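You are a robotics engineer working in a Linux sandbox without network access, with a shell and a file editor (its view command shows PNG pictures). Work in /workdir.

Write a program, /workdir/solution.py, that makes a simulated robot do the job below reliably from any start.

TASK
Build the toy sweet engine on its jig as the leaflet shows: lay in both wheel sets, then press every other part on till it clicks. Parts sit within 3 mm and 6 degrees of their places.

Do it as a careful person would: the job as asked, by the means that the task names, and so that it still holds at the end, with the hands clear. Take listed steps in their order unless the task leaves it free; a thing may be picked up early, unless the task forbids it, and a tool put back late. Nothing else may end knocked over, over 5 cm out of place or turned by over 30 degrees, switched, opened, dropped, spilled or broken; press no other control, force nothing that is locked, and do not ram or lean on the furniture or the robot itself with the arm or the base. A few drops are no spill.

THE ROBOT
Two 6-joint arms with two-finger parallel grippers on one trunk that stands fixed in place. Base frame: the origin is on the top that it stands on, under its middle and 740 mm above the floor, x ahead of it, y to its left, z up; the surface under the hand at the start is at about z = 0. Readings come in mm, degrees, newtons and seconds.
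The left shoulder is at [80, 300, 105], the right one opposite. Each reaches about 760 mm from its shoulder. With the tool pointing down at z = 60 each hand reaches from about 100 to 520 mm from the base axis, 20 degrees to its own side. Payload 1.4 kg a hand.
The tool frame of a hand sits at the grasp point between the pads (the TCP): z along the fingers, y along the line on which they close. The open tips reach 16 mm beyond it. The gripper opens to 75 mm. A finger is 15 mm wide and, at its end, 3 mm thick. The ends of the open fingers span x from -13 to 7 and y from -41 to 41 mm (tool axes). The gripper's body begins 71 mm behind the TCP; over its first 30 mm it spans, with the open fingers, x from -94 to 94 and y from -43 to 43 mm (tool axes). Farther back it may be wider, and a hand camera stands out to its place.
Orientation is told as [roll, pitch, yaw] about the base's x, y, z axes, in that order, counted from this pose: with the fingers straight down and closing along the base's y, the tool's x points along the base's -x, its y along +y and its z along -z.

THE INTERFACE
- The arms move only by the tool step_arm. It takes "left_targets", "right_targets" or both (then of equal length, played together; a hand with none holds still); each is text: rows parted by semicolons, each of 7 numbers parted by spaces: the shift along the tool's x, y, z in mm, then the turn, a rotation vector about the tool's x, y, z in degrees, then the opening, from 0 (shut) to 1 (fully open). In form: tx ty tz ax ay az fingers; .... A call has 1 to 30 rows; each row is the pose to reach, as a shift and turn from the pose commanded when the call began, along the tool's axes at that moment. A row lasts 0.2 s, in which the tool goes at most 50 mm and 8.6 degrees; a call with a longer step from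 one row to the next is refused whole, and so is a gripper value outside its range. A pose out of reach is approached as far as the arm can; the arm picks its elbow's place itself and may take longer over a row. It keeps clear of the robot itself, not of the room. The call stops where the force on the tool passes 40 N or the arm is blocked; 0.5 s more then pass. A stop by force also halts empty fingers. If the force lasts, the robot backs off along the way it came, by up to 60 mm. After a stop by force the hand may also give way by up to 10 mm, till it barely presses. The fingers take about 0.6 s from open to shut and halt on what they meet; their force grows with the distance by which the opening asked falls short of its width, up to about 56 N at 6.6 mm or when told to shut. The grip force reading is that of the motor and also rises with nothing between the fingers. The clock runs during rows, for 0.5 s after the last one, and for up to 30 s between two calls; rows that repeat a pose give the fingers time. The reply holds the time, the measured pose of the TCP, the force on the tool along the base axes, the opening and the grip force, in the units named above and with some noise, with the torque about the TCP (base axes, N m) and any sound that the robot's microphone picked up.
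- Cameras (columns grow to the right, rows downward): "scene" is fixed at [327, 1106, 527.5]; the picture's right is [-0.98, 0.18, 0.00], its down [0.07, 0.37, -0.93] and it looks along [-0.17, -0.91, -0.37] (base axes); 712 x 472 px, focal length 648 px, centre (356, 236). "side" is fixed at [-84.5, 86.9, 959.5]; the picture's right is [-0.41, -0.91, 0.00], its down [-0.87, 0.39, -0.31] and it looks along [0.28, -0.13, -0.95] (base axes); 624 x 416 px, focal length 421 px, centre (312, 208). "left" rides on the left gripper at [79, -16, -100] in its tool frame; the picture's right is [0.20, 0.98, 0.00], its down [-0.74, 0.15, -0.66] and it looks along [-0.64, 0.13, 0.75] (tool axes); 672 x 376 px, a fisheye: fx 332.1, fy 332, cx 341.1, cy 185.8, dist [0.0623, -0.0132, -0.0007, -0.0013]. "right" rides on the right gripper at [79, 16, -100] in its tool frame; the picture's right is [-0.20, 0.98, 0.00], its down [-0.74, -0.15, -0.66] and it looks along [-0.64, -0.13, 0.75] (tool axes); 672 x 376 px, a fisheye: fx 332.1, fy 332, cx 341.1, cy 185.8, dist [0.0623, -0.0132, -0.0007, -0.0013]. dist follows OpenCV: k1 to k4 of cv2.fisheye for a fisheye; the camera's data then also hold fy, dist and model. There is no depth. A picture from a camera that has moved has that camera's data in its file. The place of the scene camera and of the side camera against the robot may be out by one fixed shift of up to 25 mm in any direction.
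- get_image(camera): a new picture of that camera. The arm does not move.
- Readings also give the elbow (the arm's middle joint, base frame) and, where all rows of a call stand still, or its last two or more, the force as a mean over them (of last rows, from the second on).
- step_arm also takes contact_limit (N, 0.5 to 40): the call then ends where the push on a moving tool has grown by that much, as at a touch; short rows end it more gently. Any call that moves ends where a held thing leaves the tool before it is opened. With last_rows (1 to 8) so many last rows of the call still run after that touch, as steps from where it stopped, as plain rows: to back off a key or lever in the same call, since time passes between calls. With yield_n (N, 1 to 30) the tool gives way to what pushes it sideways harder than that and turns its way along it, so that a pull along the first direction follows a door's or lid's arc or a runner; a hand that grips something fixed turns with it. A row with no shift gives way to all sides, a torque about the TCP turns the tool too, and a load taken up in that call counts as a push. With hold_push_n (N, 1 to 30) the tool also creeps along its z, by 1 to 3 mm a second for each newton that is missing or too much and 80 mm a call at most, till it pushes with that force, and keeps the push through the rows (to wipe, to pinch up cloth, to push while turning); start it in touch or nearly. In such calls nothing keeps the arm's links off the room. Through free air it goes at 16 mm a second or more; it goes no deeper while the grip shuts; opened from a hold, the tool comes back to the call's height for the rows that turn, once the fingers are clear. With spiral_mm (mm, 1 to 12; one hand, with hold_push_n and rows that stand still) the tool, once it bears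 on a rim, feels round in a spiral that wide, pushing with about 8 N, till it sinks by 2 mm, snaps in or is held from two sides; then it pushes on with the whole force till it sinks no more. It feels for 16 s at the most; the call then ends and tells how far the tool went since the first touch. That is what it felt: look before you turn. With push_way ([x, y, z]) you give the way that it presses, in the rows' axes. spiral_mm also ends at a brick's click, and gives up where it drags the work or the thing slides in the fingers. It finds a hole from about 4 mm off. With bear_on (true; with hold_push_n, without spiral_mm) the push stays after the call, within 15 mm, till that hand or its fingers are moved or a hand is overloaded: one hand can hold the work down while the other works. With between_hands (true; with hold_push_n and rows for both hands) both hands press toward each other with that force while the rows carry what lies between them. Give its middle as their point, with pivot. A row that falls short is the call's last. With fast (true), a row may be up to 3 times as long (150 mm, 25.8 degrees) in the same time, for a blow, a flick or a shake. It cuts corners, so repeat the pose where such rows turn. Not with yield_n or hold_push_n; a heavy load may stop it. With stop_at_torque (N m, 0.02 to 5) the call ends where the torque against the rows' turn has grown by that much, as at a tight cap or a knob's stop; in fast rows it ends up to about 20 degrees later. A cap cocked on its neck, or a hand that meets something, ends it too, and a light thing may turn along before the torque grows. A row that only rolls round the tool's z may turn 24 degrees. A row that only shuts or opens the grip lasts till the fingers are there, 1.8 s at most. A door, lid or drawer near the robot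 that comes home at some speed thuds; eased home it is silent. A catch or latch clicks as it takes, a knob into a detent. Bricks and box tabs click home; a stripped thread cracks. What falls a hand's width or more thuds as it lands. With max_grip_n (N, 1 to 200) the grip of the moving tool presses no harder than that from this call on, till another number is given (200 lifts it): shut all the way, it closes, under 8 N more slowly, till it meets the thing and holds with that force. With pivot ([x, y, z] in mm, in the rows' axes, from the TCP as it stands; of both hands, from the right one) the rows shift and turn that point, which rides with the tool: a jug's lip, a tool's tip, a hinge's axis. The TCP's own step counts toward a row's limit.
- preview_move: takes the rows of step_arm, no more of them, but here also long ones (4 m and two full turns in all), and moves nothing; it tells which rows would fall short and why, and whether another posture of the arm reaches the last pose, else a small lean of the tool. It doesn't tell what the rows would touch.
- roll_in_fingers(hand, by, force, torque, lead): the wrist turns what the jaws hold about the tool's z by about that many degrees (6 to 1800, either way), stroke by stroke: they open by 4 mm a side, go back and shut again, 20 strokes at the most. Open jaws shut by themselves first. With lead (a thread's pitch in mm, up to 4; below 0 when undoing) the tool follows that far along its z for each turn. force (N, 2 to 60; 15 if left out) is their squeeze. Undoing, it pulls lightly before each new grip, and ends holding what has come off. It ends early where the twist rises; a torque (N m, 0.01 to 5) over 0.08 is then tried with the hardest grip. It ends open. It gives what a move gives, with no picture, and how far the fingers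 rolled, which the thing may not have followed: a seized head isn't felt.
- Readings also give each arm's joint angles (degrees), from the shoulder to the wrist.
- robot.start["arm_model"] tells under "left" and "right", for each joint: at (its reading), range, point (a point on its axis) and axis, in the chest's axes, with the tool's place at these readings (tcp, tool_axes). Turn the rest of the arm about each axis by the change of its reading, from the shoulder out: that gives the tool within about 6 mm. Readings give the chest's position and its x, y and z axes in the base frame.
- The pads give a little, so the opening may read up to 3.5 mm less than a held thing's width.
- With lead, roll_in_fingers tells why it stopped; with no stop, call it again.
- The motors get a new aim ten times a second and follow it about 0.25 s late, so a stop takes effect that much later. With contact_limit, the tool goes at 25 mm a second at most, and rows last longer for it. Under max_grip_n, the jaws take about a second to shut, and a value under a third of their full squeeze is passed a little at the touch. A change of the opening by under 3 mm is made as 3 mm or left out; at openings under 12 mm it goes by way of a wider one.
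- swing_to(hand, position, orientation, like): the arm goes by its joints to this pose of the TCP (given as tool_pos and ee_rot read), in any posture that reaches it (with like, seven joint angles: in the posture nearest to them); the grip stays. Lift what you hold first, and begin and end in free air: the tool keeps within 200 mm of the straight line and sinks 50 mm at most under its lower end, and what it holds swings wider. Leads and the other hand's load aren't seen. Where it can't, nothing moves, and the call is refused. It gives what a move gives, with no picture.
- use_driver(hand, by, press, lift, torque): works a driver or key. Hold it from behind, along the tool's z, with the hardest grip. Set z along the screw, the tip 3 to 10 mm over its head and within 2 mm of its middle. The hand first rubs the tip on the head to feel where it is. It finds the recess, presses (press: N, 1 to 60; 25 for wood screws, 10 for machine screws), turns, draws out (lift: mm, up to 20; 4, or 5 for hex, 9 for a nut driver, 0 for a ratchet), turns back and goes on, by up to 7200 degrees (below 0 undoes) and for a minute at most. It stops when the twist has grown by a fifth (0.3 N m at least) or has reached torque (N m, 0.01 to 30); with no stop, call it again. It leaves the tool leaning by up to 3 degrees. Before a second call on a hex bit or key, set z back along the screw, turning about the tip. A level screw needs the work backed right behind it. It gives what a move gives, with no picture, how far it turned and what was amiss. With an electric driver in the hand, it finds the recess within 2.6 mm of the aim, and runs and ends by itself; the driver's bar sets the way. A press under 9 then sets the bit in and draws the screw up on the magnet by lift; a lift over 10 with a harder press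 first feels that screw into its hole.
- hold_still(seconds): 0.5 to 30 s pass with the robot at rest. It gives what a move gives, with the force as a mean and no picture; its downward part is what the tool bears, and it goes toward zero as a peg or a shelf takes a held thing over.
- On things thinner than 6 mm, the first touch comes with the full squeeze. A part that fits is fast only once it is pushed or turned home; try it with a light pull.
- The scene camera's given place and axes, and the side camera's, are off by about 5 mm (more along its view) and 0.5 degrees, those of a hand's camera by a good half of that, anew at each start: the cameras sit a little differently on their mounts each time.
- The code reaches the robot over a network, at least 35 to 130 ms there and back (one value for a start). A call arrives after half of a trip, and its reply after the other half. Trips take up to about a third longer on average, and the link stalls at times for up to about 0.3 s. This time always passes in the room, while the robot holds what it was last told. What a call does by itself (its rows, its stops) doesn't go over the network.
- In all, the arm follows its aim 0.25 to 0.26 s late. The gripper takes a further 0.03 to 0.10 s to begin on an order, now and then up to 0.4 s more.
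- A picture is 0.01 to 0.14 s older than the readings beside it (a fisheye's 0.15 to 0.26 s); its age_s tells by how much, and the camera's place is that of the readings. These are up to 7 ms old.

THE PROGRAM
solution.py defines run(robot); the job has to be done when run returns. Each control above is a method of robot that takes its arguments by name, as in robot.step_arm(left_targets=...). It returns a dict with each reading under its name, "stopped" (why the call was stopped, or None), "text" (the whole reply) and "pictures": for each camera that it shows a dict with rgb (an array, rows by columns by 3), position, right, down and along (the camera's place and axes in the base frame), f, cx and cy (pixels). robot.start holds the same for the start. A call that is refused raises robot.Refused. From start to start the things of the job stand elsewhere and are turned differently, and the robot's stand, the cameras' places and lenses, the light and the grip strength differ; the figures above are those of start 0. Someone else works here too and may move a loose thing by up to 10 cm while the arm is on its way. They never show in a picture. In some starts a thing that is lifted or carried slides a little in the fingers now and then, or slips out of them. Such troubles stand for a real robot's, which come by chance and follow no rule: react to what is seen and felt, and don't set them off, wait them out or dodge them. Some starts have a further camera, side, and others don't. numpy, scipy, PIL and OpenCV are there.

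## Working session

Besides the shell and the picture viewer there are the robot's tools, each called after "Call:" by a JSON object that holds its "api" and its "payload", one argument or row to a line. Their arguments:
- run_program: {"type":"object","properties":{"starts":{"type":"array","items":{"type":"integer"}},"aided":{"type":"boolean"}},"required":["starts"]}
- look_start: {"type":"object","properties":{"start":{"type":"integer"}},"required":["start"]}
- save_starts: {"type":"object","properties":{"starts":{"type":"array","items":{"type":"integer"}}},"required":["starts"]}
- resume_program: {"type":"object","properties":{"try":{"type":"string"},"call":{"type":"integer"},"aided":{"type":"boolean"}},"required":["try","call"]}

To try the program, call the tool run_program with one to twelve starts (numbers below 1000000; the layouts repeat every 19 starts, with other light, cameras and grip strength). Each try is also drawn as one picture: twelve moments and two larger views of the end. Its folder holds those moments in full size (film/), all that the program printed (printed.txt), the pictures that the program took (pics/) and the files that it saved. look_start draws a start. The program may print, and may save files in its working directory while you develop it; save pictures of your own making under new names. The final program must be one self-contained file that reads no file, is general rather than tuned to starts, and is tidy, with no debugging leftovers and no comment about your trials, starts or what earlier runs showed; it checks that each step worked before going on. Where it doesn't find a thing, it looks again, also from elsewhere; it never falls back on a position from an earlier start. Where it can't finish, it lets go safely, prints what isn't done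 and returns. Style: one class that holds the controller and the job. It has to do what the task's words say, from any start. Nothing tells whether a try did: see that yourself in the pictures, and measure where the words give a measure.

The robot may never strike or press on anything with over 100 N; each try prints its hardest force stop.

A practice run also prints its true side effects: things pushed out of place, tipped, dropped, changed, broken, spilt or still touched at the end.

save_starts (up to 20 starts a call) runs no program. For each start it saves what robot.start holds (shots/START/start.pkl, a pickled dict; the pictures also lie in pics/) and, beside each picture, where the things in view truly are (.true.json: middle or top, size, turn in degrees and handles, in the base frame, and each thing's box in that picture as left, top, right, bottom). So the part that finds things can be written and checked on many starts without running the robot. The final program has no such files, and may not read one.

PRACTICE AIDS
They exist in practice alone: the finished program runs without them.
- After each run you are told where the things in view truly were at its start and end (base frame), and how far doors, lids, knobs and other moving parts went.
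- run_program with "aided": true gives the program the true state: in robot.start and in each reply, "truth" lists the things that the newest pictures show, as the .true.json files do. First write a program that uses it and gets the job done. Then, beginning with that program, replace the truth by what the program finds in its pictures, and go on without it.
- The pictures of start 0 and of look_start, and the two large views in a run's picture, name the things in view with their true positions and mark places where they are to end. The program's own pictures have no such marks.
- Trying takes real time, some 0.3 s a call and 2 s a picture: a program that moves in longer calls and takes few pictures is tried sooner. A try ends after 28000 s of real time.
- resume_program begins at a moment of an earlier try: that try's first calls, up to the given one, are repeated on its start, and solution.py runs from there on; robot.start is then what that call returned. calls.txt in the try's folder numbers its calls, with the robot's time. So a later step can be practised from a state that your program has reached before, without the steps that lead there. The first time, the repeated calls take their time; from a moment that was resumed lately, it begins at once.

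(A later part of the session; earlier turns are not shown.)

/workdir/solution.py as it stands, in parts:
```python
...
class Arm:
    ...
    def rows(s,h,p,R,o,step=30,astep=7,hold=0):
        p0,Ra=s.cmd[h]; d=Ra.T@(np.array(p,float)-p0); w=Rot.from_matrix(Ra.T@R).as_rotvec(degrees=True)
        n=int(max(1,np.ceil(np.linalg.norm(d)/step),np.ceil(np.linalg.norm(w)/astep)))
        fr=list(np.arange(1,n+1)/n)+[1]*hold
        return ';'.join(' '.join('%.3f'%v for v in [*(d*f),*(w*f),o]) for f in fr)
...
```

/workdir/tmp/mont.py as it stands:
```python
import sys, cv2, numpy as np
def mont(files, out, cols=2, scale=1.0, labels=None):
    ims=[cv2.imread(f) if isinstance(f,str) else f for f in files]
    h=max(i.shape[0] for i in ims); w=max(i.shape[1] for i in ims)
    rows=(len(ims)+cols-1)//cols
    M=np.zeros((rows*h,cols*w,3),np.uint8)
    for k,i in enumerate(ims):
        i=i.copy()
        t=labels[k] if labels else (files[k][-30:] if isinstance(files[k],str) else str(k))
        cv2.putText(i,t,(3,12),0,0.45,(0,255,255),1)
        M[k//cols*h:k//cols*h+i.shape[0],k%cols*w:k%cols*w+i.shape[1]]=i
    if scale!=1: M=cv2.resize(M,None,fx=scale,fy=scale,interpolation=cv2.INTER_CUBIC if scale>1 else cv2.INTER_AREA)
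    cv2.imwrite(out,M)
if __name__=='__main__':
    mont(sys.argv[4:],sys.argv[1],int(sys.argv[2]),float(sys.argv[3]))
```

```bash
cd /workdir; cat > lib0.py <<'E'
import numpy as np, cv2, pickle
from scipy.spatial.transform import Rotation as Rot
R0=np.diag([-1.,1,-1])
def rx(a): a=np.radians(a);c,s=np.cos(a),np.sin(a);return np.array([[1,0,0],[0,c,-s],[0,s,c]])
def ry(a): a=np.radians(a);c,s=np.cos(a),np.sin(a);return np.array([[c,0,s],[0,1,0],[-s,0,c]])
def rz(a): a=np.radians(a);c,s=np.cos(a),np.sin(a);return np.array([[c,-s,0],[s,c,0],[0,0,1]])
def rpy(r,p,y): return rz(y)@ry(p)@rx(r)@R0
def ypr(yaw,pitch=0,roll=0): return rpy(roll,pitch,yaw)
BASE={'left':np.array([60.,300,105]),'right':np.array([60.,-300,105])}
L1,L2,EL=264.,np.hypot(245,60),np.degrees(np.arctan2(60,245))
def qread(r,h):
    a=r[h+'_joint angles']; s=1 if h=='right' else -1
    return np.array([s*a[0],a[1],a[3],a[4],s*(a[5]-90),s*a[6]])
def lim(h):
    return np.array([[-148,173] if h=='right' else [-173,148],[-88,118],[2,175],[-88,88],[-88,88],[-118,118]],float)
def fk(h,q):
    A=rz(q[0]); up=np.array([0,0,1.])
    j4=np.array([20.,0,0])+L1*ry(q[1])@up+L2*ry(q[1]+q[2]-EL)@up
    P=ry(q[1]+q[2]+q[3]-180); w=j4-74*P@up
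    R=A@P@rx(-q[4])@rz(-q[5])@R0
    return BASE[h]+A@w+R@[44,0,166.3],R
def ik(h,p,R,margin=3):
    w=np.array(p,float)-R@[44,0,166.3]-BASE[h]
    q1=np.degrees(np.arctan2(w[1],w[0])); M=rz(-q1)@R@R0
    pit,q5,q6=Rot.from_matrix(M).as_euler('YXZ',degrees=True)
    r=np.hypot(w[0],w[1])-20+74*np.sin(np.radians(pit)); z=w[2]+74*np.cos(np.radians(pit))
    c=(r*r+z*z-L1*L1-L2*L2)/(2*L1*L2)
    if abs(c)>0.995: return None
    e=np.arccos(c); q2=np.degrees(np.arctan2(r,z)-np.arctan2(L2*np.sin(e),L1+L2*c)); q3=np.degrees(e)+EL
    q=np.array([q1,q2,q3,(pit+180-q2-q3+180)%360-180,-q5,-q6]); L=lim(h)
    return q if np.all(q>L[:,0]+margin) and np.all(q<L[:,1]-margin) else None
class Arm:
    def __init__(s,robot):
        s.robot=robot; s.last=robot.start; s.qc={}; s.open={'left':1.,'right':1.}; s.log=[]; s.verbose=True
        for h in('left','right'): s.qc[h]=qread(s.last,h)
    def meas(s,h): return np.array(s.last[h+'_tool_pos']),rpy(*s.last[h+'_ee_rot'])
    def path(s,h,qs,o=None,**k):
        if o is None:o=s.open[h]
        p0,Ra=fk(h,s.qc[h]); rows=[]
        for q in qs:
            p,R=fk(h,q); rows.append(' '.join('%.3f'%v for v in [*(Ra.T@(p-p0)),*Rot.from_matrix(Ra.T@R).as_rotvec(degrees=True),o]))
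        r=s.robot.step_arm(**{h+'_targets':';'.join(rows)},**k)
        s.last=r; s.open[h]=o; s.qc[h]=np.array(qs[-1],float)
        s.log.append(('move',h,np.array(qs),{k:v for k,v in r.items() if k!='pictures'}))
        if s.verbose:
            pm,Rm=s.meas(h)
            print(h[0],np.round(p,0),'err',np.round(pm-p,1),'dq',np.round(qread(r,h)-qs[-1],1),'F',r[h+'_force'],'gap',r[h+'_finger_gap'],r['stopped'],r['time_s'],[(k,r[k]) for k in r if 'reach' in k or 'sound' in k])
        return r
    def goq(s,h,q,o=None,step=35,astep=7,hold=0,**k):
        q0=s.qc[h]; q=np.array(q,float); n=1
        while True:
            qs=[q0+(q-q0)*i/n for i in range(n+1)]; P=[fk(h,x) for x in qs]
            if all(np.linalg.norm(a[0]-b[0])<=step and Rot.from_matrix(a[1].T@b[1]).magnitude()<=np.radians(astep) for a,b in zip(P,P[1:])): break
            n+=1
        qs=qs[1:]+[q]*hold
        while qs: r=s.path(h,qs[:20],o,**k); qs=qs[20:]
        return r
    def go(s,h,p,R,o=None,**k):
        q=ik(h,p,R)
        if q is None: print('unreachable',h,p); return None
        return s.goq(h,q,o,**k)
    def pic(s,c,tag=''):
        r=s.robot.get_image(camera=c); 
        s.log.append(('pic',tag,c,r,{k:v for k,v in s.last.items() if k!='pictures'})); return r
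    def save(s): pickle.dump(s.log,open('log.pkl','wb'))
E
python3 - <<'E'
import sys; sys.path.insert(0,'/workdir')
from lib0 import *
L=pickle.load(open('/workdir/shots/4/start.pkl','rb'))
for h in('left','right'):
    q=qread(L,h); p,R=fk(h,q); print(q,p,L[h+'_tool_pos'],Rot.from_matrix(R@rpy(*L[h+'_ee_rot']).T).as_rotvec(degrees=True)); print(ik(h,p,R))
import re
for l in open('/workdir/runs/002_start0/printed.txt'):
    m=re.match(r'right cmd \[(.*?)\] err \[(.*?)\].* q \[(.*?)\]',l)
    if m:
        p=np.array(m[1].split(),float)+np.array(m[2].split(),float); q=qread({'right_joint angles':eval(m[3])},'right'); print((fk('right',q)[0]-p).round(1))
print(pickle.load(open('/workdir/runs/002_start0/log.pkl','rb'))[0][2]['pictures']['right'].keys())
for z in (20,60,100,140,180):
  for pit in (-45,-20,0,20,45):
    rs=[r for r in range(50,800,5) if ik('right',[60+r,-300,z],ypr(0,pit)) is not None]
    print(z,pit,rs[:1],rs[-1:],end=' | ')
  print()
E
```

```text
[-0.5 25.3 76.6 78.7  0.7 -1.1] [398.38583111 294.1705304  112.06488551] [398.6, 294.1, 111.8] [ 0.01150619  0.01344854 -0.00014239]
[-0.5 25.3 76.6 78.7  0.7 -1.1]
[-62.4  22.5  79.7  77.8   0.5 -61.4] [ 187.61233506 -630.61260898  115.81802429] [187.2, -630.4, 115.9] [ 0.05957285 -0.06205941 -0.00141391]
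[-62.4  22.5  79.7  77.8   0.5 -61.4]
[ 0.1  0.  -0.4]
[-0.1 -0.2  0. ]
[-0.3  0.3 -0.3]
[0.1 0.2 0. ]
[0.2 0.1 0.2]
[0.4 0.2 0.5]
[ 0.2 -0.2  0.1]
[-0.  -0.5 -0.2]
[0.4 0.1 0. ]
[-0.1  0.3  0.4]
[ 0.3 -0.1  0.3]
dict_keys(['position', 'right', 'down', 'along', 'f', 'cx', 'cy', 'fy', 'dist', 'model', 'age_s', 'rgb'])
20 -45 [135] [660] | 20 -20 [50] [550] | 20 0 [50] [460] | 20 20 [50] [340] | 20 45 [50] [190] | 
60 -45 [115] [650] | 60 -20 [50] [535] | 60 0 [50] [435] | 60 20 [50] [295] | 60 45 [50] [125] | 
100 -45 [90] [635] | 100 -20 [50] [515] | 100 0 [50] [400] | 100 20 [80] [210] | 100 45 [] [] | 
140 -45 [90] [615] | 140 -20 [70] [495] | 140 0 [110] [340] | 140 20 [] [] | 140 45 [] [] | 
180 -45 [90] [590] | 180 -20 [105] [460] | 180 0 [] [] | 180 20 [] [] | 180 45 [] [] | 
```

```bash
cd /workdir; cat >> lib0.py <<'E'
CAM={'left':np.array([79.,-16,-100]),'right':np.array([79.,16,-100])}
def lookpose(h,target,yaw,pitch,zt,ang=24):
    R=ypr(yaw,pitch); d=R@np.array([-np.sin(np.radians(ang)),-CAM[h][1]/200,np.cos(np.radians(ang))])
    c=R@CAM[h]; t=(target[2]-zt-c[2])/d[2]
    return np.array(target)-t*d-c,R
E
cat lib0.py > solution.py; cat >> solution.py <<'E'
def run(robot):
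    a=Arm(robot); a.verbose=False
    T={}
    for t in robot.start['truth']: T.setdefault(t['name'],np.array(t['centre']))
    print(T)
    T['engine chassis']=np.array([250.,20,24])
    home={'left':np.array([10,10,90,70,0,0.]),'right':np.array([-10,10,90,70,0,0.])}
    for h in('left','right'): a.goq(h,home[h])
    for h in('right','left'):
        for n in ['sweet-filled boiler','engine chimney','engine cab','cab roof','engine deck','engine chassis','coal bunker','steam dome','wheel set']:
            c=T[n]; az=np.degrees(np.arctan2(*(c-BASE[h])[1::-1]))
            if np.linalg.norm((c-BASE[h])[:2])>480: continue
            for dy,pit in((-100,-28),(-50,-28),(0,-28),(0,10),(50,-28),(100,-28)):
                zt=62 if n!='engine chassis' else 75
                p,R=lookpose(h,c,az+dy,pit,zt,26)
                cp=p+R@CAM[h]; bp=p+R@[-90,0,-90]
                if p[0]>400 or cp[0]>440 or bp[0]>450 or np.hypot(*cp[:2])<90 or cp[1]>300 or ik(h,p,R) is None: continue
                r=a.go(h,p,R,hold=1)
                if r['stopped'] or 'reach' in r['text']: print(n,dy,r['text'])
                a.pic(h,n)
        a.goq(h,home[h])
    a.save()
E
```

```text
(no output)
```

Call:
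{"api": "run_program", "payload": {
  "starts": [9],
  "aided": true
}}

```text
start 9: the program ran to its end; ended at 101 s after 118 calls; force stops 0; side effects: none; picture: runs/003_start9/film.png
truly, at the start (base frame, mm): wheel set middle [221.0, 199.0, 14.0], turned -82.0 degrees; wheel set middle [311.0, 214.0, 14.0], turned -108.0 degrees; engine deck middle [408.0, 28.0, 8.0], turned 93.0 degrees; sweet-filled boiler middle [249.0, -213.0, 15.0], turned -133.0 degrees; engine cab middle [164.0, -47.0, 16.0], turned 123.0 degrees; cab roof middle [377.0, -91.0, 7.0], turned 81.0 degrees; coal bunker middle [325.0, 89.0, 11.0], turned 67.0 degrees; engine chimney middle [118.0, -147.0, 9.0], turned -2.0 degrees; steam dome middle [164.0, 123.0, 8.0], turned -172.0 degrees; hopper lid middle [421.0, 344.0, 15.0], turned -86.0 degrees; straw magazine middle [279.0, 293.0, 32.0], turned 4.0 degrees; spill pan middle [283.0, 369.0, 9.0], turned 4.0 degrees; filling nozzle middle [399.0, 458.0, 20.0], turned -86.0 degrees; filling nozzle middle [353.0, 454.0, 20.0], turned -86.0 degrees; filling nozzle middle [307.0, 451.0, 20.0], turned -86.0 degrees; nozzle drying block middle [307.0, 451.0, 12.0], turned 4.0 degrees
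truly, at the end (base frame, mm): wheel set middle [221.0, 199.0, 14.0], turned -82.0 degrees; wheel set middle [311.0, 214.0, 14.0], turned -108.0 degrees; engine deck middle [408.0, 28.0, 8.0], turned 93.0 degrees; sweet-filled boiler middle [257.0, -198.0, 15.0], turned -130.0 degrees; engine cab middle [164.0, -46.0, 16.0], turned 123.0 degrees; cab roof middle [377.0, -91.0, 7.0], turned 81.0 degrees; coal bunker middle [325.0, 89.0, 11.0], turned 67.0 degrees; engine chimney middle [118.0, -147.0, 9.0], turned -2.0 degrees; steam dome middle [164.0, 123.0, 8.0], turned -172.0 degrees; engine chassis middle [254.0, 28.0, 24.0], turned -86.0 degrees; filling nozzle middle [399.0, 458.0, 20.0], turned -86.0 degrees; hopper lid middle [421.0, 344.0, 15.0], turned -86.0 degrees; filling nozzle middle [353.0, 454.0, 20.0], turned -86.0 degrees; filling nozzle middle [307.0, 451.0, 20.0], turned -86.0 degrees; straw magazine middle [279.0, 293.0, 32.0], turned 4.0 degrees; nozzle drying block middle [307.0, 451.0, 12.0], turned 4.0 degrees

left_gripper_force: 0.0
left_joint angles: [31.0, 32.6, 0.0, 70.5, 86.5, 127.0, 44.3]
left_elbow: [198.9, 216.1, 327.0]
left hand out of reach, approached as far as the arm can: row 2 (row 2: joint 4 at its end (1 is at the shoulder); short by 8.0 mm and 7.0 degrees)
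right_tool_pos: [214.9, -31.8, 61.7]
right_ee_rot: [39.4, -2.8, 83.5]
right_force: [-0.9, -0.7, -0.3]
right_ft_torque: [0.15, 0.0, 0.02]
right_finger_gap: 75.0
right_gripper_force: 0.1
right_joint angles: [48.1, 37.0, 0.0, 79.5, 87.1, 57.4, -43.5]
right_elbow: [179.9, -167.2, 315.9]
left joints allow a turn about the tool's z of: [30.0, -30.0]
chest position: [-0.1, 0.0, 105.0]
chest axes: [[1.0, 0.0, 0.0], [0.0, 1.0, 0.0], [0.0, 0.0, 1.0]]
steam dome 50 time_s: 92.6
left_tool_pos: [390.9, 179.3, 107.8]
left_ee_rot: [34.0, -20.8, 9.4]
left_force: [2.0, 0.1, 2.7]
left_ft_torque: [-0.15, 0.03, -0.05]
left_finger_gap: 75.0
left_gripper_force: 0.1
left_joint angles: [32.3, 32.6, 0.0, 71.7, 86.8, 127.9, 52.0]
left_elbow: [197.0, 212.9, 327.0]
left hand out of reach, approached as far as the arm can: row 2 (row 2: the arm would meet the other arm; short by 6.0 mm and 5.0 degrees)
right_tool_pos: [214.9, -31.8, 61.7]
right_ee_rot: [39.4, -2.8, 83.5]
right_force: [-1.6, -0.8, 1.1]
right_ft_torque: [0.14, -0.04, 0.02]
right_finger_gap: 75.0
right_gripper_force: 0.1
right_joint angles: [48.1, 37.0, 0.0, 79.5, 87.2, 57.4, -43.5]
right_elbow: [179.9, -167.2, 315.9]
left joints allow a turn about the tool's z of: [0.0, -30.0]
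chest position: [-0.1, 0.0, 105.0]
chest axes: [[1.0, 0.0, 0.0], [0.0, 1.0, 0.0], [0.0, 0.0, 1.0]]
wheel set 0 time_s: 95.6
left_tool_pos: [409.4, 274.7, 157.4]
left_ee_rot: [30.6, -5.0, -6.3]
left_force: [-9.0, 3.1, -4.9]
left_ft_torque: [0.07, -0.05, -0.06]
left_finger_gap: 75.0
left_gripper_force: 0.0
left_joint angles: [16.9, 27.1, 0.0, 68.1, 86.1, 121.0, 12.3]
left_elbow: [194.0, 258.8, 340.2]
left hand out of reach, approached as far as the arm can: row 2 (row 2: joint 4 at its end (1 is at the shoulder); short by 6.0 mm and 6.0 degrees)
right_tool_pos: [214.9, -31.8, 61.7]
right_ee_rot: [39.4, -2.7, 83.5]
right_force: [-0.7, -0.2, 0.1]
right_ft_torque: [0.15, -0.02, 0.02]
right_finger_gap: 75.0
right_gripper_force: 0.0
right_joint angles: [48.1, 37.0, 0.0, 79.5, 87.2, 57.4, -43.5]
right_elbow: [179.9, -167.2, 315.9]
left joints allow a turn about the tool's z of: [130.0, -110.0]
chest position: [-0.1, 0.0, 105.0]
chest axes: [[1.0, 0.0, 0.0], [0.0, 1.0, 0.0], [0.0, 0.0, 1.0]]
```

```bash
cd /workdir; python3 - <<'E'
from lib0 import *
np.set_printoptions(suppress=True,linewidth=200)
L=pickle.load(open('runs/003_start9/log.pkl','rb'))
for e in L[:70]:
    if e[0]=='move':
        _,h,qs,r=e
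        print(h[0],len(qs),qs[-1].round(0),(qread(r,h)-qs[-1]).round(1),(np.array(r[h+'_tool_pos'])-fk(h,qs[-1])[0]).round(1),[r[k][:90] for k in r if 'reach' in k])
E
```

```text
l 3 [10. 10. 90. 70.  0.  0.] [-0.6  1.  -0.7  1.7  0.7 -0.7] [-2.7 -6.2 -2.1] []
r 3 [-10.  10.  90.  70.   0.   0.] [ 0.3  0.8 -0.7  1.7 -0.4  0.9] [-3.1  3.8 -0.9] []
r 9 [ 39. -25. 138.  53.  25.  61.] [-0.8  0.1 -0.1  0.2 -1.3 -1.8] [-1.9 -0.8 -0.4] []
r 9 [ 24. -36. 145.  43.  -0.  -1.] [ 3.1  2.3 -2.1  2.9  5.9 13.2] [-4.1  1.6  2.1] ["row 7 (row 7: the arm would meet the robot's body; short by 1.0 mm and 3.0 degrees)"]
r 7 [ 24.  10. 111.  69.   0.  -1.] [-2.8  0.8  0.9 -0.  -1.2  6.9] [-3.9 -3.7 -5.2] []
r 11 [ 10. -24. 138.  53. -25. -62.] [ 1.7 -1.4  0.4 -1.   3.4 12.7] [-6.2 -0.4  0.8] []
r 12 [ 92. -36. 143.  63.  27.  70.] [-66.4  10.7  -5.2 -11.  -42.2 -99.1] [119.7 -43.9  -0.9] ["row 3 (row 3: the arm would meet the robot's body; short by 23.0 mm and 7.0 degrees)"]
r 9 [ 68. -52. 150.  54.  -1.  -1.] [-49.9  45.6 -21.7  14.1 -25.4 -85.9] [116.7 -37.4  -9.9] []
r 7 [ 69.   0. 121.  68.   0.  -1.] [-17.5   5.8  -2.5   1.9   1.5 -56. ] [ 91.3 -36.4 -10.8] []
r 11 [ 46. -35. 143.  63. -27. -71.] [-17.2  44.8 -30.2  22.1  12.5 -45.8] [108.4 -26.1  -5.2] ['row 9 (row 9: joint 6 at its end (1 is at the shoulder); short by 2.0 mm and 9.0 degrees)']
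r 10 [ 67. -18. 136.  34.  -0.  -1.] [-17.6  25.8 -16.9  17.6 -14.8 -43.9] [ 61.3 -28.  -36.5] []
r 7 [67. 24. 92. 74.  0. -0.] [ -3.8  13.2  -4.9  11.4   7.3 -29.7] [ 45.3 -47.7 -22.7] []
r 11 [ 57.  -8. 127.  47. -24. -57.] [-10.6  30.8 -24.9  31.8   9.3 -37.1] [ 67.1 -48.2 -30.2] []
r 9 [  57.    9.  109.   72.  -26. -113.] [ -9.9  17.7 -12.1  13.6  16.    0.2] [ 69.6 -63.8 -28.4] ['row 4 (row 4: joint 6 at its end (1 is at the shoulder); short by 1.0 mm and 4.0 degrees)']
r 20 [49. 22. 92. 77.  4. 16.] [ -4.8  19.1 -15.1   9.8   7.6  -3.9] [ 47.8 -20.4 -33.6] []
r 16 [ 43.  32.  78.  80.  26. 112.] [  0.3  10.6  -3.9   8.4 -10.9 -80.5] [-66.7 -39.8 -19.5] ['row 4 (row 4: joint 4 at its end (1 is at the shoulder); short by 8.0 mm and 7.0 degrees)']
r 9 [ 42.  12. 106.  46.  24.  56.] [ -6.8  30.3 -31.8  39.  -25.3 -73.6] [-26.8 -41.6 -24.7] []
r 9 [ 33.   3. 117.  31.  -0.  -0.] [  1.4  39.1 -43.7  55.3  -3.8 -26.9] [-28.7 -20.1 -23.6] ['row 2 (row 2: joint 4 at its end (1 is at the shoulder); short by 3.0 mm and 3.0 degrees)']
r 9 [ 24.  12. 106.  47. -24. -56.] [ 10.2  30.1 -31.8  40.1  19.5  26.8] [-50.6  -8.8 -24.4] ['row 1 (row 1: joint 4 at its end (1 is at the shoulder); short by 3.0 mm and 5.0 degrees)']
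r 15 [50. 33. 76. 54. 23. 53.] [-15.3  10.4  -2.8  32.7 -27.2 -80.8] [ -56.5 -158.3  -28.9] ['row 1 (row 1: joint 4 at its end (1 is at the shoulder); short by 2.0 mm and 3.0 degrees)']
r 9 [43. 24. 91. 37. -0. -0.] [ -8.5  19.3 -17.5  50.2  -4.  -27.1] [ -65.4 -136.1  -28.8] ['row 1 (row 1: joint 4 at its end (1 is at the shoulder); short by 3.0 mm and 5.0 degrees)']
r 15 [ 69.  29.  80.  82.  26. 112.] [ -33.7   14.7   -6.2    5.4  -30.3 -136.9] [  90.4 -160.9  -41.2] ['row 1 (row 1: joint 4 at its end (1 is at the shoulder); short by 9.0 mm and 4.0 degrees)']
r 9 [ 67.  10. 105.  49.  23.  55.] [-32.5  33.5 -31.4  38.1 -27.5 -79.5] [  92.1 -141.9  -42. ] ['row 1 (row 1: joint 4 at its end (1 is at the shoulder); short by 3.0 mm and 5.0 degrees)']
r 9 [ 59.   2. 116.  34.  -0.  -0.] [-24.1  41.5 -41.7  52.9  -3.9 -25.5] [  79.2 -127.5  -42.1] ['row 1 (row 1: joint 4 at its end (1 is at the shoulder); short by 2.0 mm and 5.0 degrees)']
r 9 [ 51.  11. 104.  49. -24. -55.] [-16.   32.7 -29.9  37.9  19.5  27.8] [  58.2 -129.   -43.2] ['row 1 (row 1: joint 4 at its end (1 is at the shoulder); short by 3.0 mm and 5.0 degrees)']
r 9 [  50.   30.   78.   82.  -26. -111.] [-15.5  13.9  -3.8   5.2  22.1  82.8] [  45.7 -145.2  -43.2] ['row 1 (row 1: joint 4 at its end (1 is at the shoulder); short by 3.0 mm and 5.0 degrees)']
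r 20 [60. 31. 78. 59. 13. 20.] [-24.9  12.1  -3.3  28.1 -17.2 -47.5] [  26.4 -179.2  -29.8] ['row 1 (row 1: joint 4 at its end (1 is at the shoulder); short by 2.0 mm and 3.0 degrees)']
r 6 [62. 32. 78. 53. 23. 53.] [-26.2   7.8   2.8  25.4 -23.3 -46.8] [   4.7 -200.2  -39.9] []
r 9 [55. 24. 92. 36. -0. -0.] [-25.4  19.4 -15.8  53.7 -17.6 -41.7] [  -7.4 -200.   -26.2] []
r 9 [ 49.  33.  77.  54. -23. -53.] [-19.5  11.4  -2.2  38.1   5.1   8.2] [ -27.2 -200.4  -25.2] ['row 2 (row 2: joint 4 at its end (1 is at the shoulder); short by 2.0 mm and 5.0 degrees)']
r 7 [ 76.  15. 103.  33.  -0.  -0.] [-20.2  16.4 -21.2  46.6 -18.5   0.4] [  31.1 -110.2    9.5] []
r 9 [ 69.  24.  90.  50. -23. -54.] [-17.7  12.8 -10.2  36.8  -9.6  10.9] [  19.4 -124.1   -0.3] ['row 7 (row 7: joint 4 at its end (1 is at the shoulder); short by 3.0 mm and 3.0 degrees)']
r 20 [-10.  10.  90.  70.   0.  -0.] [ 58.1  27.  -10.5  17.  -32.7 -43.6] [-155.9  323.8  -76. ] ['row 1 (row 1: joint 4 at its end (1 is at the shoulder); short by 11.0 mm and 2.0 degrees)']
l 20 [-71.  27.  85.  52.  22.  51.] [ 49.1 -11.4   4.3  11.2 -14.1 -31.9] [213.9 275.3  44.3] ['row 9 (row 9: the arm would meet the other arm; short by 29.0 mm and 7.0 degrees)']
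l 2 [-75.  28.  85.  52.  23.  54.] [ 53.2 -12.2   4.6  12.  -15.2 -34.3] [244.6 288.   47.9] ['row 1 (row 1: the arm would meet the other arm; short by 34.0 mm and 7.0 degrees)']
l 7 [-65.  27.  85.  77.  26. 111.] [ 42.8 -11.8   4.4 -13.7 -18.5 -90.5] [200.9 207.4  47.9] ['row 1 (row 1: the arm would meet the other arm; short by 18.0 mm and 7.0 degrees)']
l 9 [-66.  10. 108.  46.  23.  54.] [ 38.4   6.2 -19.8  18.  -30.9 -70.1] [203.3 182.5  47.4] ['row 7 (row 7: the arm would meet the other arm; short by 3.0 mm and 8.0 degrees)']
l 9 [-73.   2. 119.  31.   0.   0.] [ 45.7  14.3 -30.4  32.7  -7.9 -16.6] [217.2 178.3  47.6] ['row 1 (row 1: the arm would meet the other arm; short by 3.0 mm and 6.0 degrees)']
```

```bash
cd /workdir; python3 - <<'E'
s=open('lib0.py').read()
s=s.replace("""s.qc[h]=np.array(qs[-1],float)
""","""s.qc[h]=np.array(qs[-1],float)
        s.short=bool(r['stopped']) or any('reach' in k for k in r)
        if s.short or np.abs(qread(r,h)-qs[-1]).max()>4: s.qc[h]=qread(r,h)
""")
s=s.replace("""        while qs: r=s.path(h,qs[:20],o,**k); qs=qs[20:]
""","""        while qs:
            r=s.path(h,qs[:20],o,**k); qs=qs[20:]
            if s.short: break
""")
s=s.replace("""    def go(s""","""    def preview(s,h,q,n=8):
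        p0,Ra=fk(h,s.qc[h]); rows=[]
        for i in range(1,n+1):
            p,R=fk(h,s.qc[h]+(q-s.qc[h])*i/n); rows.append(' '.join('%.3f'%v for v in [*(Ra.T@(p-p0)),*Rot.from_matrix(Ra.T@R).as_rotvec(degrees=True),s.open[h]]))
        return s.robot.preview_move(**{h+'_targets':';'.join(rows)})
    def go(s""")
open('lib0.py','w').write(s)
E
cat lib0.py > solution.py; cat >> solution.py <<'E'
def run(robot):
    a=Arm(robot); a.verbose=False
    T={}
    for t in robot.start['truth']: T.setdefault(t['name'],np.array(t['centre']))
    T['engine chassis']=np.array([254.,28,24])
    home={'left':np.array([10,10,90,70,0,0.]),'right':np.array([-10,10,90,70,0,0.])}
    for h in('left','right'): a.goq(h,home[h])
    seen=set()
    for h in('right','left'):
        for n in ['sweet-filled boiler','engine chimney','engine cab','cab roof','engine deck','engine chassis','coal bunker','steam dome','wheel set']:
            c=T[n]; az=np.degrees(np.arctan2(*(c-BASE[h])[1::-1]))
            if np.linalg.norm((c-BASE[h])[:2])>480: continue
            for dy,pit in((-100,-28),(-50,-28),(0,-28),(0,10),(50,-28),(100,-28)):
                zt=66 if n!='engine chassis' else 75
                p,R=lookpose(h,c,az+dy,pit,zt,26)
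                cp=p+R@CAM[h]; bp=p+R@[-90,0,-90]
                if p[0]>400 or cp[0]>440 or bp[0]>450 or np.hypot(*cp[:2])<90 or cp[1]>300 or ik(h,p,R) is None: continue
                pv=a.preview(h,ik(h,p,R))
                if pv['text'][:30] not in seen: print(pv); seen.add(pv['text'][:30])
                if 'would' in pv['text'] and 'meet' in pv['text']: continue
                r=a.go(h,p,R,hold=1)
                if a.short: print(n,dy,[(k,r[k]) for k in r if 'reach' in k],r['stopped'])
                a.pic(h,n)
        a.goq(h,home[h])
    a.save()
E
```

```text
(no output)
```

Call:
{"api": "run_program", "payload": {
  "starts": [9],
  "aided": true
}}

```text
start 9: the program ran to its end; ended at 170 s after 162 calls; force stops 0; side effects: none; picture: runs/004_start9/film.png
truly, at the start (base frame, mm): wheel set middle [221.0, 199.0, 14.0], turned -82.0 degrees; wheel set middle [311.0, 214.0, 14.0], turned -108.0 degrees; engine deck middle [408.0, 28.0, 8.0], turned 93.0 degrees; sweet-filled boiler middle [249.0, -213.0, 15.0], turned -133.0 degrees; engine cab middle [164.0, -47.0, 16.0], turned 123.0 degrees; cab roof middle [377.0, -91.0, 7.0], turned 81.0 degrees; coal bunker middle [325.0, 89.0, 11.0], turned 67.0 degrees; engine chimney middle [118.0, -147.0, 9.0], turned -2.0 degrees; steam dome middle [164.0, 123.0, 8.0], turned -172.0 degrees; hopper lid middle [421.0, 344.0, 15.0], turned -86.0 degrees; straw magazine middle [279.0, 293.0, 32.0], turned 4.0 degrees; spill pan middle [283.0, 369.0, 9.0], turned 4.0 degrees; filling nozzle middle [399.0, 458.0, 20.0], turned -86.0 degrees; filling nozzle middle [353.0, 454.0, 20.0], turned -86.0 degrees; filling nozzle middle [307.0, 451.0, 20.0], turned -86.0 degrees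; nozzle drying block middle [307.0, 451.0, 12.0], turned 4.0 degrees
truly, at the end (base frame, mm): wheel set middle [221.0, 199.0, 14.0], turned -82.0 degrees; wheel set middle [311.0, 214.0, 14.0], turned -108.0 degrees; engine deck middle [408.0, 28.0, 8.0], turned 93.0 degrees; sweet-filled boiler middle [185.0, -212.0, 15.0], turned -136.0 degrees; engine cab middle [164.0, -47.0, 16.0], turned 123.0 degrees; cab roof middle [377.0, -91.0, 7.0], turned 81.0 degrees; coal bunker middle [325.0, 89.0, 11.0], turned 67.0 degrees; engine chimney middle [118.0, -147.0, 9.0], turned -2.0 degrees; steam dome middle [164.0, 123.0, 8.0], turned -172.0 degrees; hopper lid middle [421.0, 344.0, 15.0], turned -86.0 degrees; filling nozzle middle [353.0, 454.0, 20.0], turned -86.0 degrees; filling nozzle middle [399.0, 458.0, 20.0], turned -86.0 degrees; spill pan middle [283.0, 369.0, 9.0], turned 4.0 degrees; straw magazine middle [279.0, 293.0, 32.0], turned 4.0 degrees; filling nozzle middle [307.0, 451.0, 20.0], turned -86.0 degrees; nozzle drying block middle [307.0, 451.0, 12.0], turned 4.0 degrees
hort by 10.0 mm and 140.0 degrees; another posture of the arm reaches the last pose)', 'left hand would fall short': 'row 8 (row 8: joint 6 at its end (1 is at the shoulder); short by 10.0 mm and 140.0 degrees; another posture of the arm reaches the last pose)', 'truth': [{'name': 'wheel set', 'centre': [221.0, 199.0, 14.0], 'size': [28.0, 49.0, 28.0], 'yaw': -82.0, 'tilt': 11, 'foot_top_z': [-3.0, 30.0]}, {'name': 'wheel set', 'centre': [311.0, 214.0, 14.0], 'size': [28.0, 49.0, 28.0], 'yaw': -108.0, 'tilt': 11, 'foot_top_z': [-3.0, 30.0]}, {'name': 'engine deck', 'centre': [408.0, 28.0, 8.0], 'size': [136.0, 34.0, 15.0], 'yaw': 93.0, 'tilt': 0, 'foot_top_z': [0.0, 15.0]},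 {'name': 'sweet-filled boiler', 'centre': [185.0, -212.0, 15.0], 'size': [70.0, 30.0, 45.0], 'yaw': -136.0, 'tilt': 80, 'foot_top_z': [-4.0, 34.0]}, {'name': 'engine cab', 'centre': [164.0, -47.0, 16.0], 'size': [36.0, 32.0, 52.0], 'yaw': 123.0, 'tilt': 90, 'foot_top_z': [0.0, 32.0]}, {'name': 'cab roof', 'centre': [377.0, -91.0, 7.0], 'size': [43.0, 38.0, 13.0], 'yaw': 81.0, 'tilt': 0, 'foot_top_z': [0.0, 13.0]}, {'name': 'coal bunker', 'centre': [325.0, 89.0, 11.0], 'size': [21.0, 32.0, 26.0], 'yaw': 67.0, 'tilt': 90, 'foot_top_z': [0.0, 21.0]}, {'name': 'engine chimney', 'centre': [118.0, -147.0, 9.0], 'size': [21.0, 21.0, 27.0], 'yaw': -2.0, 'tilt': 81, 'foot_top_z': [-3.0, 21.0]}, {'name': 'steam dome', 'centre': [164.0, 123.0, 8.0], 'size': [15.0, 15.0, 19.0], 'yaw': -172.0, 'tilt': 90, 'foot_top_z': [0.0, 15.0]}, {'name': 'engine chassis', 'centre': [254.0, 28.0, 24.0], 'size': [146.0, 30.0, 20.0], 'yaw': -86.0, 'tilt': 0, 'foot_top_z': [14.0, 34.0]}, {'name': 'straw magazine', 'centre': [279.0, 293.0, 32.0], 'size': [112.0, 24.0, 64.0], 'yaw': 4.0, 'tilt': 0, 'foot_top_z': [0.0, 64.0]}, {'name': 'leaflet', 'centre': [571.0, -48.0, 133.0], 'size': [420.0, 193.0, 265.0], 'yaw': -81.0, 'tilt': 0, 'foot_top_z': [0.0, 265.0]}, {'name': 'spill pan', 'centre': [283.0, 369.0, 9.0], 'size': [140.0, 56.0, 18.0], 'yaw': 4.0, 'tilt': 0, 'foot_top_z': [0.0, 18.0]}, {'name': 'hopper lid', 'centre': [421.0, 344.0, 15.0], 'size': [105.0, 59.0, 30.0], 'yaw': -86.0, 'tilt': 0, 'foot_top_z': [0.0, 30.0]}, {'name': 'filling nozzle', 'centre': [215.0, 444.0, 20.0], 'size': [16.0, 16.0, 32.0], 'yaw': -86.0, 'tilt': 0, 'foot_top_z': [4.0, 36.0]}, {'name': 'filling nozzle', 'centre': [261.0, 447.0, 20.0], 'size': [16.0, 16.0, 32.0], 'yaw': -86.0, 'tilt': 0, 'foot_top_z': [4.0, 36.0]}],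 'pictures': {}}
```

```bash
cd /workdir; cut -c1-230 runs/004_start9/printed.txt | head -30; python3 - <<'E'
from lib0 import *
np.set_printoptions(suppress=True,linewidth=200)
L=pickle.load(open('runs/004_start9/log.pkl','rb'))
k=0
for e in L:
    if e[0]=='move':
        _,h,qs,r=e
        s=' '.join(map(str,(h[0],len(qs),(qread(r,h)-qs[-1]).round(1))))
    else:
        print(k,e[1][:14],s,[t['centre'] for t in e[3]['truth'] if 'boiler' in t['name']]); k+=1
E
```

```text
{'stopped': None, 'text': 'every row is in reach', 'every row is in reach': '', 'truth': [{'name': 'wheel set', 'centre': [221.0, 199.0, 14.0], 'size': [28.0, 49.0, 28.0], 'yaw': -82.0, 'tilt': 11, 'foot_top_z': [-3.0, 30.0]}, {'n
{'stopped': None, 'text': "right hand would fall short: row 7, 8 (row 7: the arm would meet the robot's body; short by 2.0 mm and 3.0 degrees; no clear posture reaches the last pose from here; it does with the tool turned by [-13.
{'stopped': None, 'text': 'left hand would fall short: row 8 (row 8: joint 6 at its end (1 is at the shoulder); short by 10.0 mm and 140.0 degrees; another posture of the arm reaches the last pose)', 'left hand would fall short': 
0 sweet-filled b r 10 [-0.6  0.3 -0.3  0.6 -1.2 -1.2] [[185.0, -212.0, 15.0]]
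1 sweet-filled b r 11 [ 0.3 -0.7  1.  -0.8  0.9  1. ] [[185.0, -212.0, 15.0]]
2 sweet-filled b r 11 [ 0.6  0.3 -0.6  0.5  1.3  1.4] [[185.0, -212.0, 15.0]]
3 engine chimney r 9 [ 0.4 -0.9  1.6 -1.3 -0.9 -0.8] [[185.0, -212.0, 15.0]]
4 engine chimney r 11 [ 0.8  0.1 -0.8  0.5  1.3  1.6] [[185.0, -212.0, 15.0]]
5 engine cab r 10 [-0.6 -0.1  1.2  0.8 -0.9 -1.2] [[185.0, -212.0, 15.0]]
6 engine cab r 7 [-0.3 -1.   1.6 -1.3 -0.5 -0.5] [[185.0, -212.0, 15.0]]
7 engine cab r 11 [ 0.6  1.2 -1.1  0.8  1.   1.1] [[185.0, -212.0, 15.0]]
8 engine cab r 9 [ 0.5 -0.9  1.4 -1.   0.9  1.2] [[185.0, -212.0, 15.0]]
9 cab roof r 16 [ 0.4 -1.4  1.2 -0.6 -1.  -1. ] [[185.0, -212.0, 15.0]]
10 cab roof r 9 [ 0.6  1.5 -1.1  1.2  0.7  1.1] [[185.0, -212.0, 15.0]]
11 cab roof r 9 [ 0.4  1.4 -1.4  1.3  1.   1.1] [[185.0, -212.0, 15.0]]
12 cab roof r 9 [ 0.2 -1.   1.5 -1.1  1.   1. ] [[185.0, -212.0, 15.0]]
13 engine deck r 15 [-0.3 -1.2  1.2 -0.7 -1.3 -1.2] [[185.0, -212.0, 15.0]]
14 engine deck r 9 [ 0.5  2.  -1.3  1.1  1.   0.9] [[185.0, -212.0, 15.0]]
15 engine chassis r 15 [-0.2 -1.1  1.  -0.9 -1.  -1.2] [[185.0, -212.0, 15.0]]
16 engine chassis r 9 [ 0.6  1.7 -1.6  1.6  1.   1.4] [[185.0, -212.0, 15.0]]
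17 engine chassis r 9 [ 0.5  1.6 -1.3  1.1  1.1  1.3] [[185.0, -212.0, 15.0]]
18 engine chassis r 9 [ 0.6 -1.1  1.4 -1.1  1.2  1.4] [[185.0, -212.0, 15.0]]
19 engine chassis r 9 [ 0.4 -1.4  1.4 -0.7  1.   1. ] [[185.0, -212.0, 15.0]]
20 coal bunker r 6 [-0.4 -0.8 -0.8  0.7 -1.1 -1.3] [[185.0, -212.0, 15.0]]
21 coal bunker r 9 [ 0.4  1.8 -1.1  1.   1.   1.3] [[185.0, -212.0, 15.0]]
22 coal bunker r 9 [ 0.3 -1.2  0.8 -0.5  1.   1.3] [[185.0, -212.0, 15.0]]
23 steam dome r 7 [ 0.2  1.4 -0.7  0.9 -0.7 -1. ] [[185.0, -212.0, 15.0]]
24 steam dome r 9 [ 0.5 -1.5  1.5 -1.   1.1  1.4] [[185.0, -212.0, 15.0]]
25 engine chimney l 2 [ 0.2 -1.3  0.9  1.6 -0.9 -0.6] [[185.0, -212.0, 15.0]]
26 engine cab l 7 [-0.2 -1.2  1.1 -1.1 -1.  -1. ] [[185.0, -212.0, 15.0]]
27 engine cab l 9 [ 0.1  1.3 -0.5  0.9  1.   1. ] [[185.0, -212.0, 15.0]]
28 engine cab l 9 [ 0.5  1.3 -1.3  1.6  1.1  1. ] [[185.0, -212.0, 15.0]]
29 engine cab l 17 [ 0.5 -1.5  1.3 -0.9  1.5  1.2] [[185.0, -212.0, 15.0]]
30 engine deck l 13 [-0.5  1.9 -1.1  1.1 -1.2 -1.6] [[185.0, -212.0, 15.0]]
31 engine deck l 9 [ 0.4 -1.5  1.6 -1.2  1.3  1.1] [[185.0, -212.0, 15.0]]
32 engine chassis l 8 [-0.6  1.3 -0.5 -1.1 -1.  -1.2] [[185.0, -212.0, 15.0]]
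33 engine chassis l 9 [-0.2  1.2 -0.9  1.2  1.   1.1] [[185.0, -212.0, 15.0]]
34 engine chassis l 9 [ 0.6  1.  -0.9  1.2  1.2  0.9] [[185.0, -212.0, 15.0]]
35 engine chassis l 7 [ 0.4 -1.   1.3 -1.5  0.9  0.7] [[185.0, -212.0, 15.0]]
36 engine chassis l 11 [ 0.7  1.  -0.7  1.1  1.6  1.1] [[185.0, -212.0, 15.0]]
37 engine chassis l 9 [ 0.4 -1.   1.  -0.9  1.1  1. ] [[185.0, -212.0, 15.0]]
38 coal bunker l 10 [-0.3 -1.4  1.4 -0.4 -1.1 -1. ] [[185.0, -212.0, 15.0]]
39 coal bunker l 9 [-0.   1.1 -0.6  1.   0.7  0.9] [[185.0, -212.0, 15.0]]
40 coal bunker l 9 [ 0.7  1.4 -1.1  1.5  1.1  1.1] [[185.0, -212.0, 15.0]]
41 coal bunker l 7 [ 0.6 -1.   0.9 -1.3  1.   0.7] [[185.0, -212.0, 15.0]]
42 coal bunker l 11 [ 0.3  1.4 -1.2  1.5  1.3  0.8] [[185.0, -212.0, 15.0]]
43 coal bunker l 9 [ 0.3 -1.1  1.5 -1.1  1.   0.8] [[185.0, -212.0, 15.0]]
44 steam dome l 9 [-0.9  0.2 -0.9  1.2 -1.4 -1.5] [[185.0, -212.0, 15.0]]
45 steam dome l 11 [ 0.5 -1.2  1.4 -0.9  1.1  1.2] [[185.0, -212.0, 15.0]]
46 steam dome l 11 [ 0.6  0.4 -1.3  1.4  1.4  1.1] [[185.0, -212.0, 15.0]]
47 wheel set l 9 [-0.2 -1.4  1.4 -1.  -1.1 -1. ] [[185.0, -212.0, 15.0]]
48 wheel set l 11 [ 0.6  0.1 -0.7  0.9  1.2  0.8] [[185.0, -212.0, 15.0]]
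```

```bash
cd /workdir; cat > tmp/crops.py <<'E'
import sys; sys.path.insert(0,'/workdir'); sys.path.insert(0,'/workdir/tmp')
from lib0 import *
from mont import mont
def crops(run,name,idx=None,S=130,Z=4,maxn=12):
    L=[e for e in pickle.load(open(run+'/log.pkl','rb')) if e[0]=='pic']
    out=[];lab=[]
    for k,e in enumerate(L):
        if idx is not None and k not in idx: continue
        if idx is None and e[1]!=name: continue
        im=e[3]['pictures'][e[2]]['rgb'][:,:,::-1]
        for t in e[3]['truth']:
            if t['name']==name and 'box' in t:
                b=t['box']; c=((b[0]+b[2])//2,(b[1]+b[3])//2)
                P=cv2.copyMakeBorder(im,S,S,S,S,cv2.BORDER_CONSTANT)
                cr=P[c[1]+S//2:c[1]+S//2+S,c[0]+S//2:c[0]+S//2+S][::-1,::-1]
                cr=(255*(cr/255.)**0.7).astype(np.uint8)
                out.append(cv2.resize(cr,None,fx=Z,fy=Z,interpolation=cv2.INTER_CUBIC)); lab.append(str(k))
    return out[:maxn],lab[:maxn]
if __name__=='__main__':
    o=[];l=[]
    for n in sys.argv[5:]:
        a,b=crops(sys.argv[1],n,S=int(sys.argv[2]),Z=float(sys.argv[3])); o+=a;l+=b
    mont(o,'/workdir/tmp/a.png',int(sys.argv[4]),1,l)
E
python3 - <<'E'
from lib0 import *
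L=[e for e in pickle.load(open('runs/004_start9/log.pkl','rb')) if e[0]=='pic']
print(L[0][3]['truth'][:3])
E
python3 tmp/crops.py runs/004_start9 140 3 4 "engine cab"
```

```text
[{'name': 'wheel set', 'centre': [221.0, 199.0, 14.0], 'size': [28.0, 49.0, 28.0], 'yaw': -82.0, 'tilt': 11, 'foot_top_z': [-3.0, 30.0]}, {'name': 'wheel set', 'centre': [311.0, 214.0, 14.0], 'size': [28.0, 49.0, 28.0], 'yaw': -108.0, 'tilt': 11, 'foot_top_z': [-3.0, 30.0]}, {'name': 'engine deck', 'centre': [408.0, 28.0, 8.0], 'size': [136.0, 34.0, 15.0], 'yaw': 93.0, 'tilt': 0, 'foot_top_z': [0.0, 15.0]}]Traceback (most recent call last):
  File "/workdir/tmp/crops.py", line 23, in <module>
    mont(o,'/workdir/tmp/a.png',int(sys.argv[4]),1,l)
    ~~~~^^^^^^^^^^^^^^^^^^^^^^^^^^^^^^^^^^^^^^^^^^^^^
  File "/workdir/tmp/mont.py", line 4, in mont
    h=max(i.shape[0] for i in ims); w=max(i.shape[1] for i in ims)
ValueError: max() iterable argument is empty
```

```bash
cd /workdir; cat >> lib0.py <<'E'
def project(pic,P):
    X=(np.asarray(P,float)-pic['position'])@np.array([pic['right'],pic['down'],pic['along']]).T
    r=np.hypot(X[...,0],X[...,1])+1e-9; t=np.arctan2(r,X[...,2]); k=pic['dist']
    d=t*(1+k[0]*t**2+k[1]*t**4+k[2]*t**6+k[3]*t**8)/r
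    return np.stack([pic['cx']+pic['f']*d*X[...,0],pic['cy']+pic['fy']*d*X[...,1]],-1)
E
python3 - <<'E'
s=open('/workdir/tmp/crops.py').read()
s=s.replace(" and 'box' in t:",":").replace("b=t['box']; c=((b[0]+b[2])//2,(b[1]+b[3])//2)","c=project(e[3]['pictures'][e[2]],t['centre']).astype(int)\n                if not(0<c[0]<672 and 0<c[1]<376): continue")
open('/workdir/tmp/crops.py','w').write(s)
E
python3 tmp/crops.py runs/004_start9 170 2.7 4 "engine cab" "sweet-filled boiler"
```

```text
(no output)
```

View /workdir/tmp/a.png

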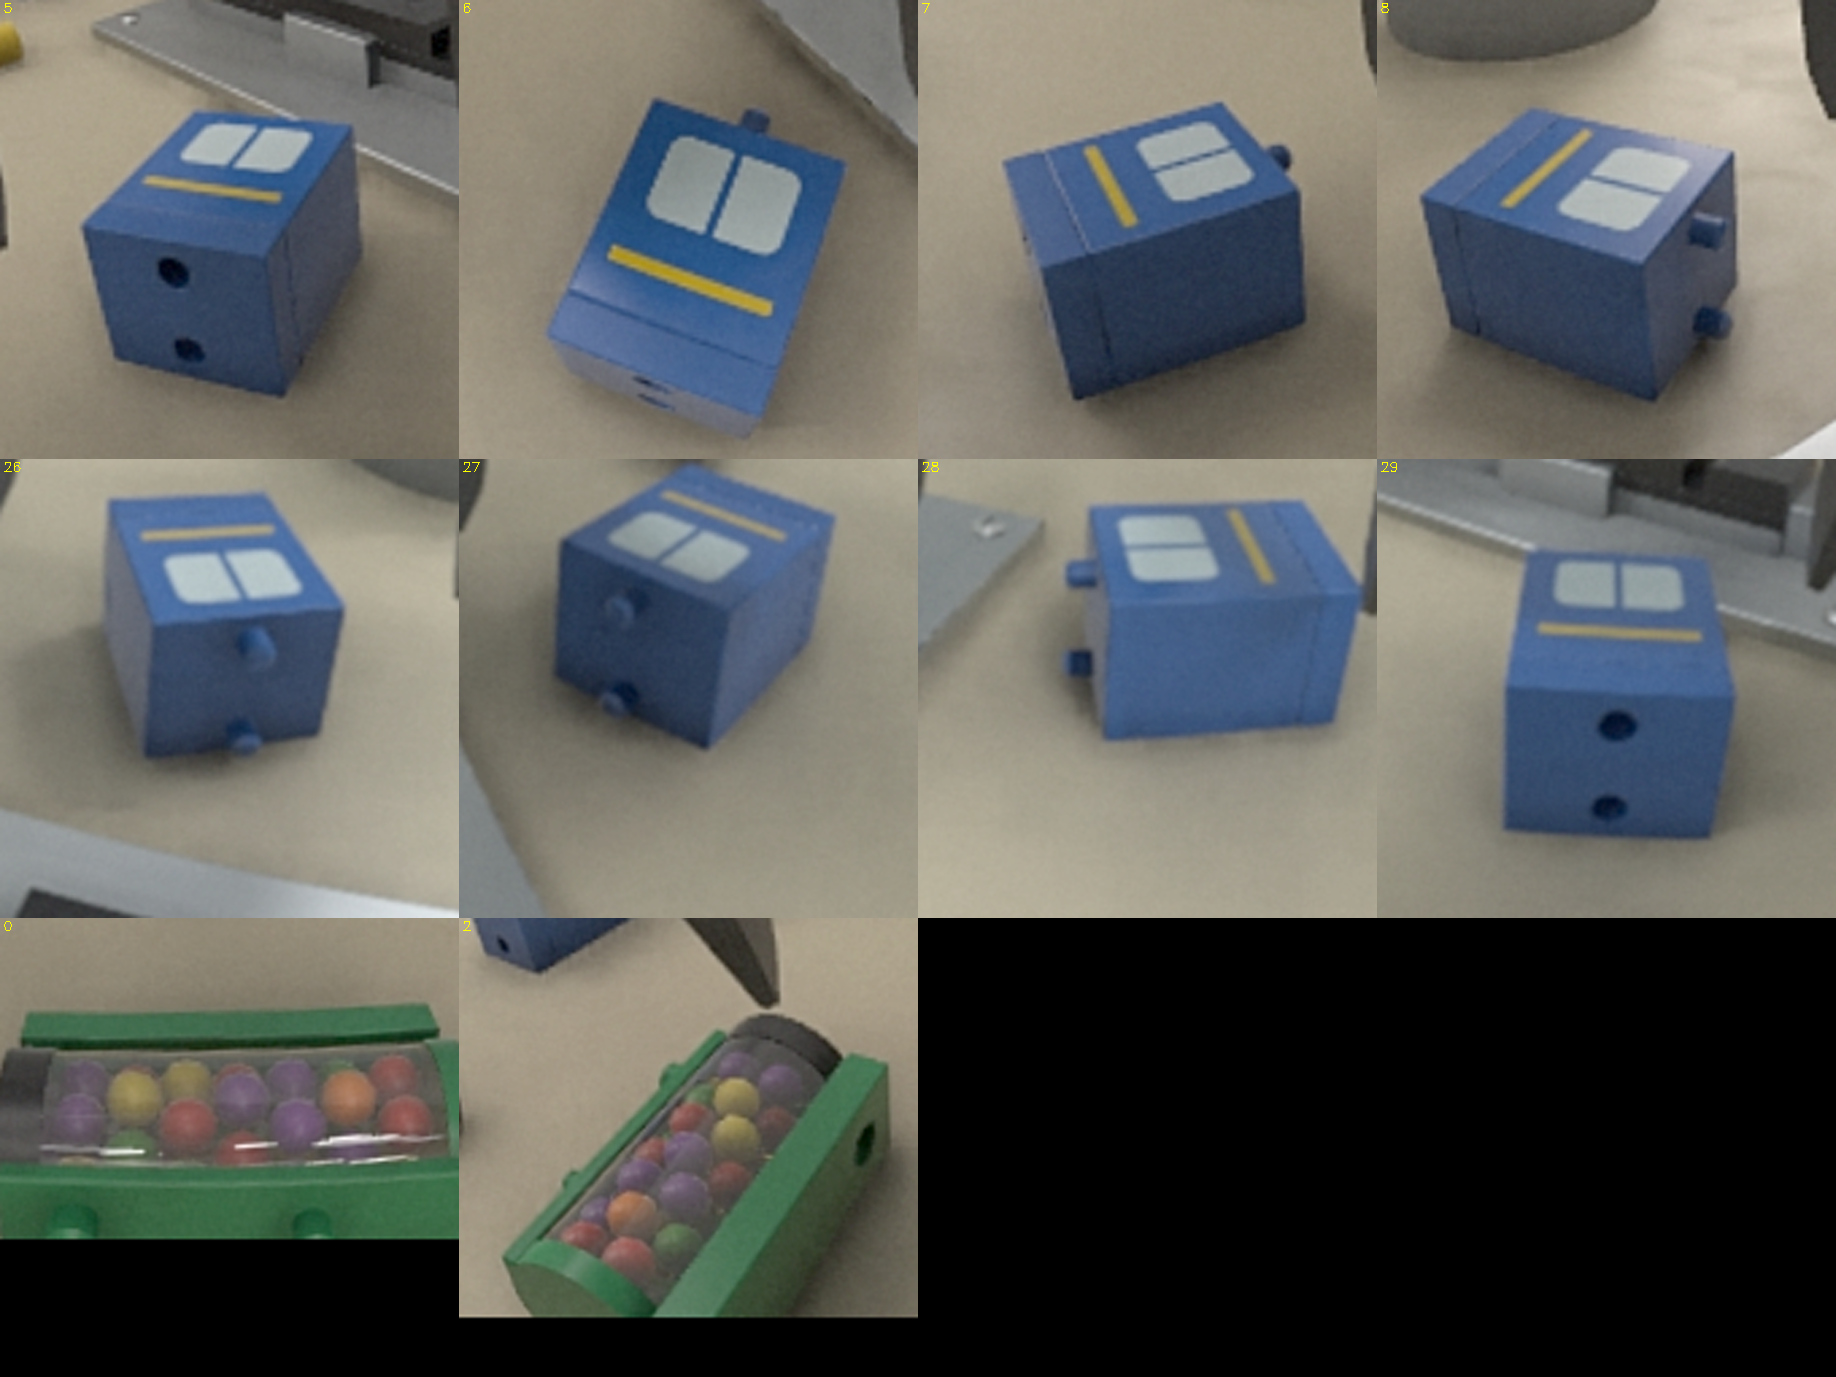

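```bash
cd /workdir; python3 tmp/crops.py runs/004_start9 90 3.4 6 "coal bunker" "engine chimney" "steam dome"; cp tmp/a.png tmp/b.png;  python3 tmp/crops.py runs/004_start9 140 2.7 5 "cab roof" "wheel set"
```

```text
(no output)
```

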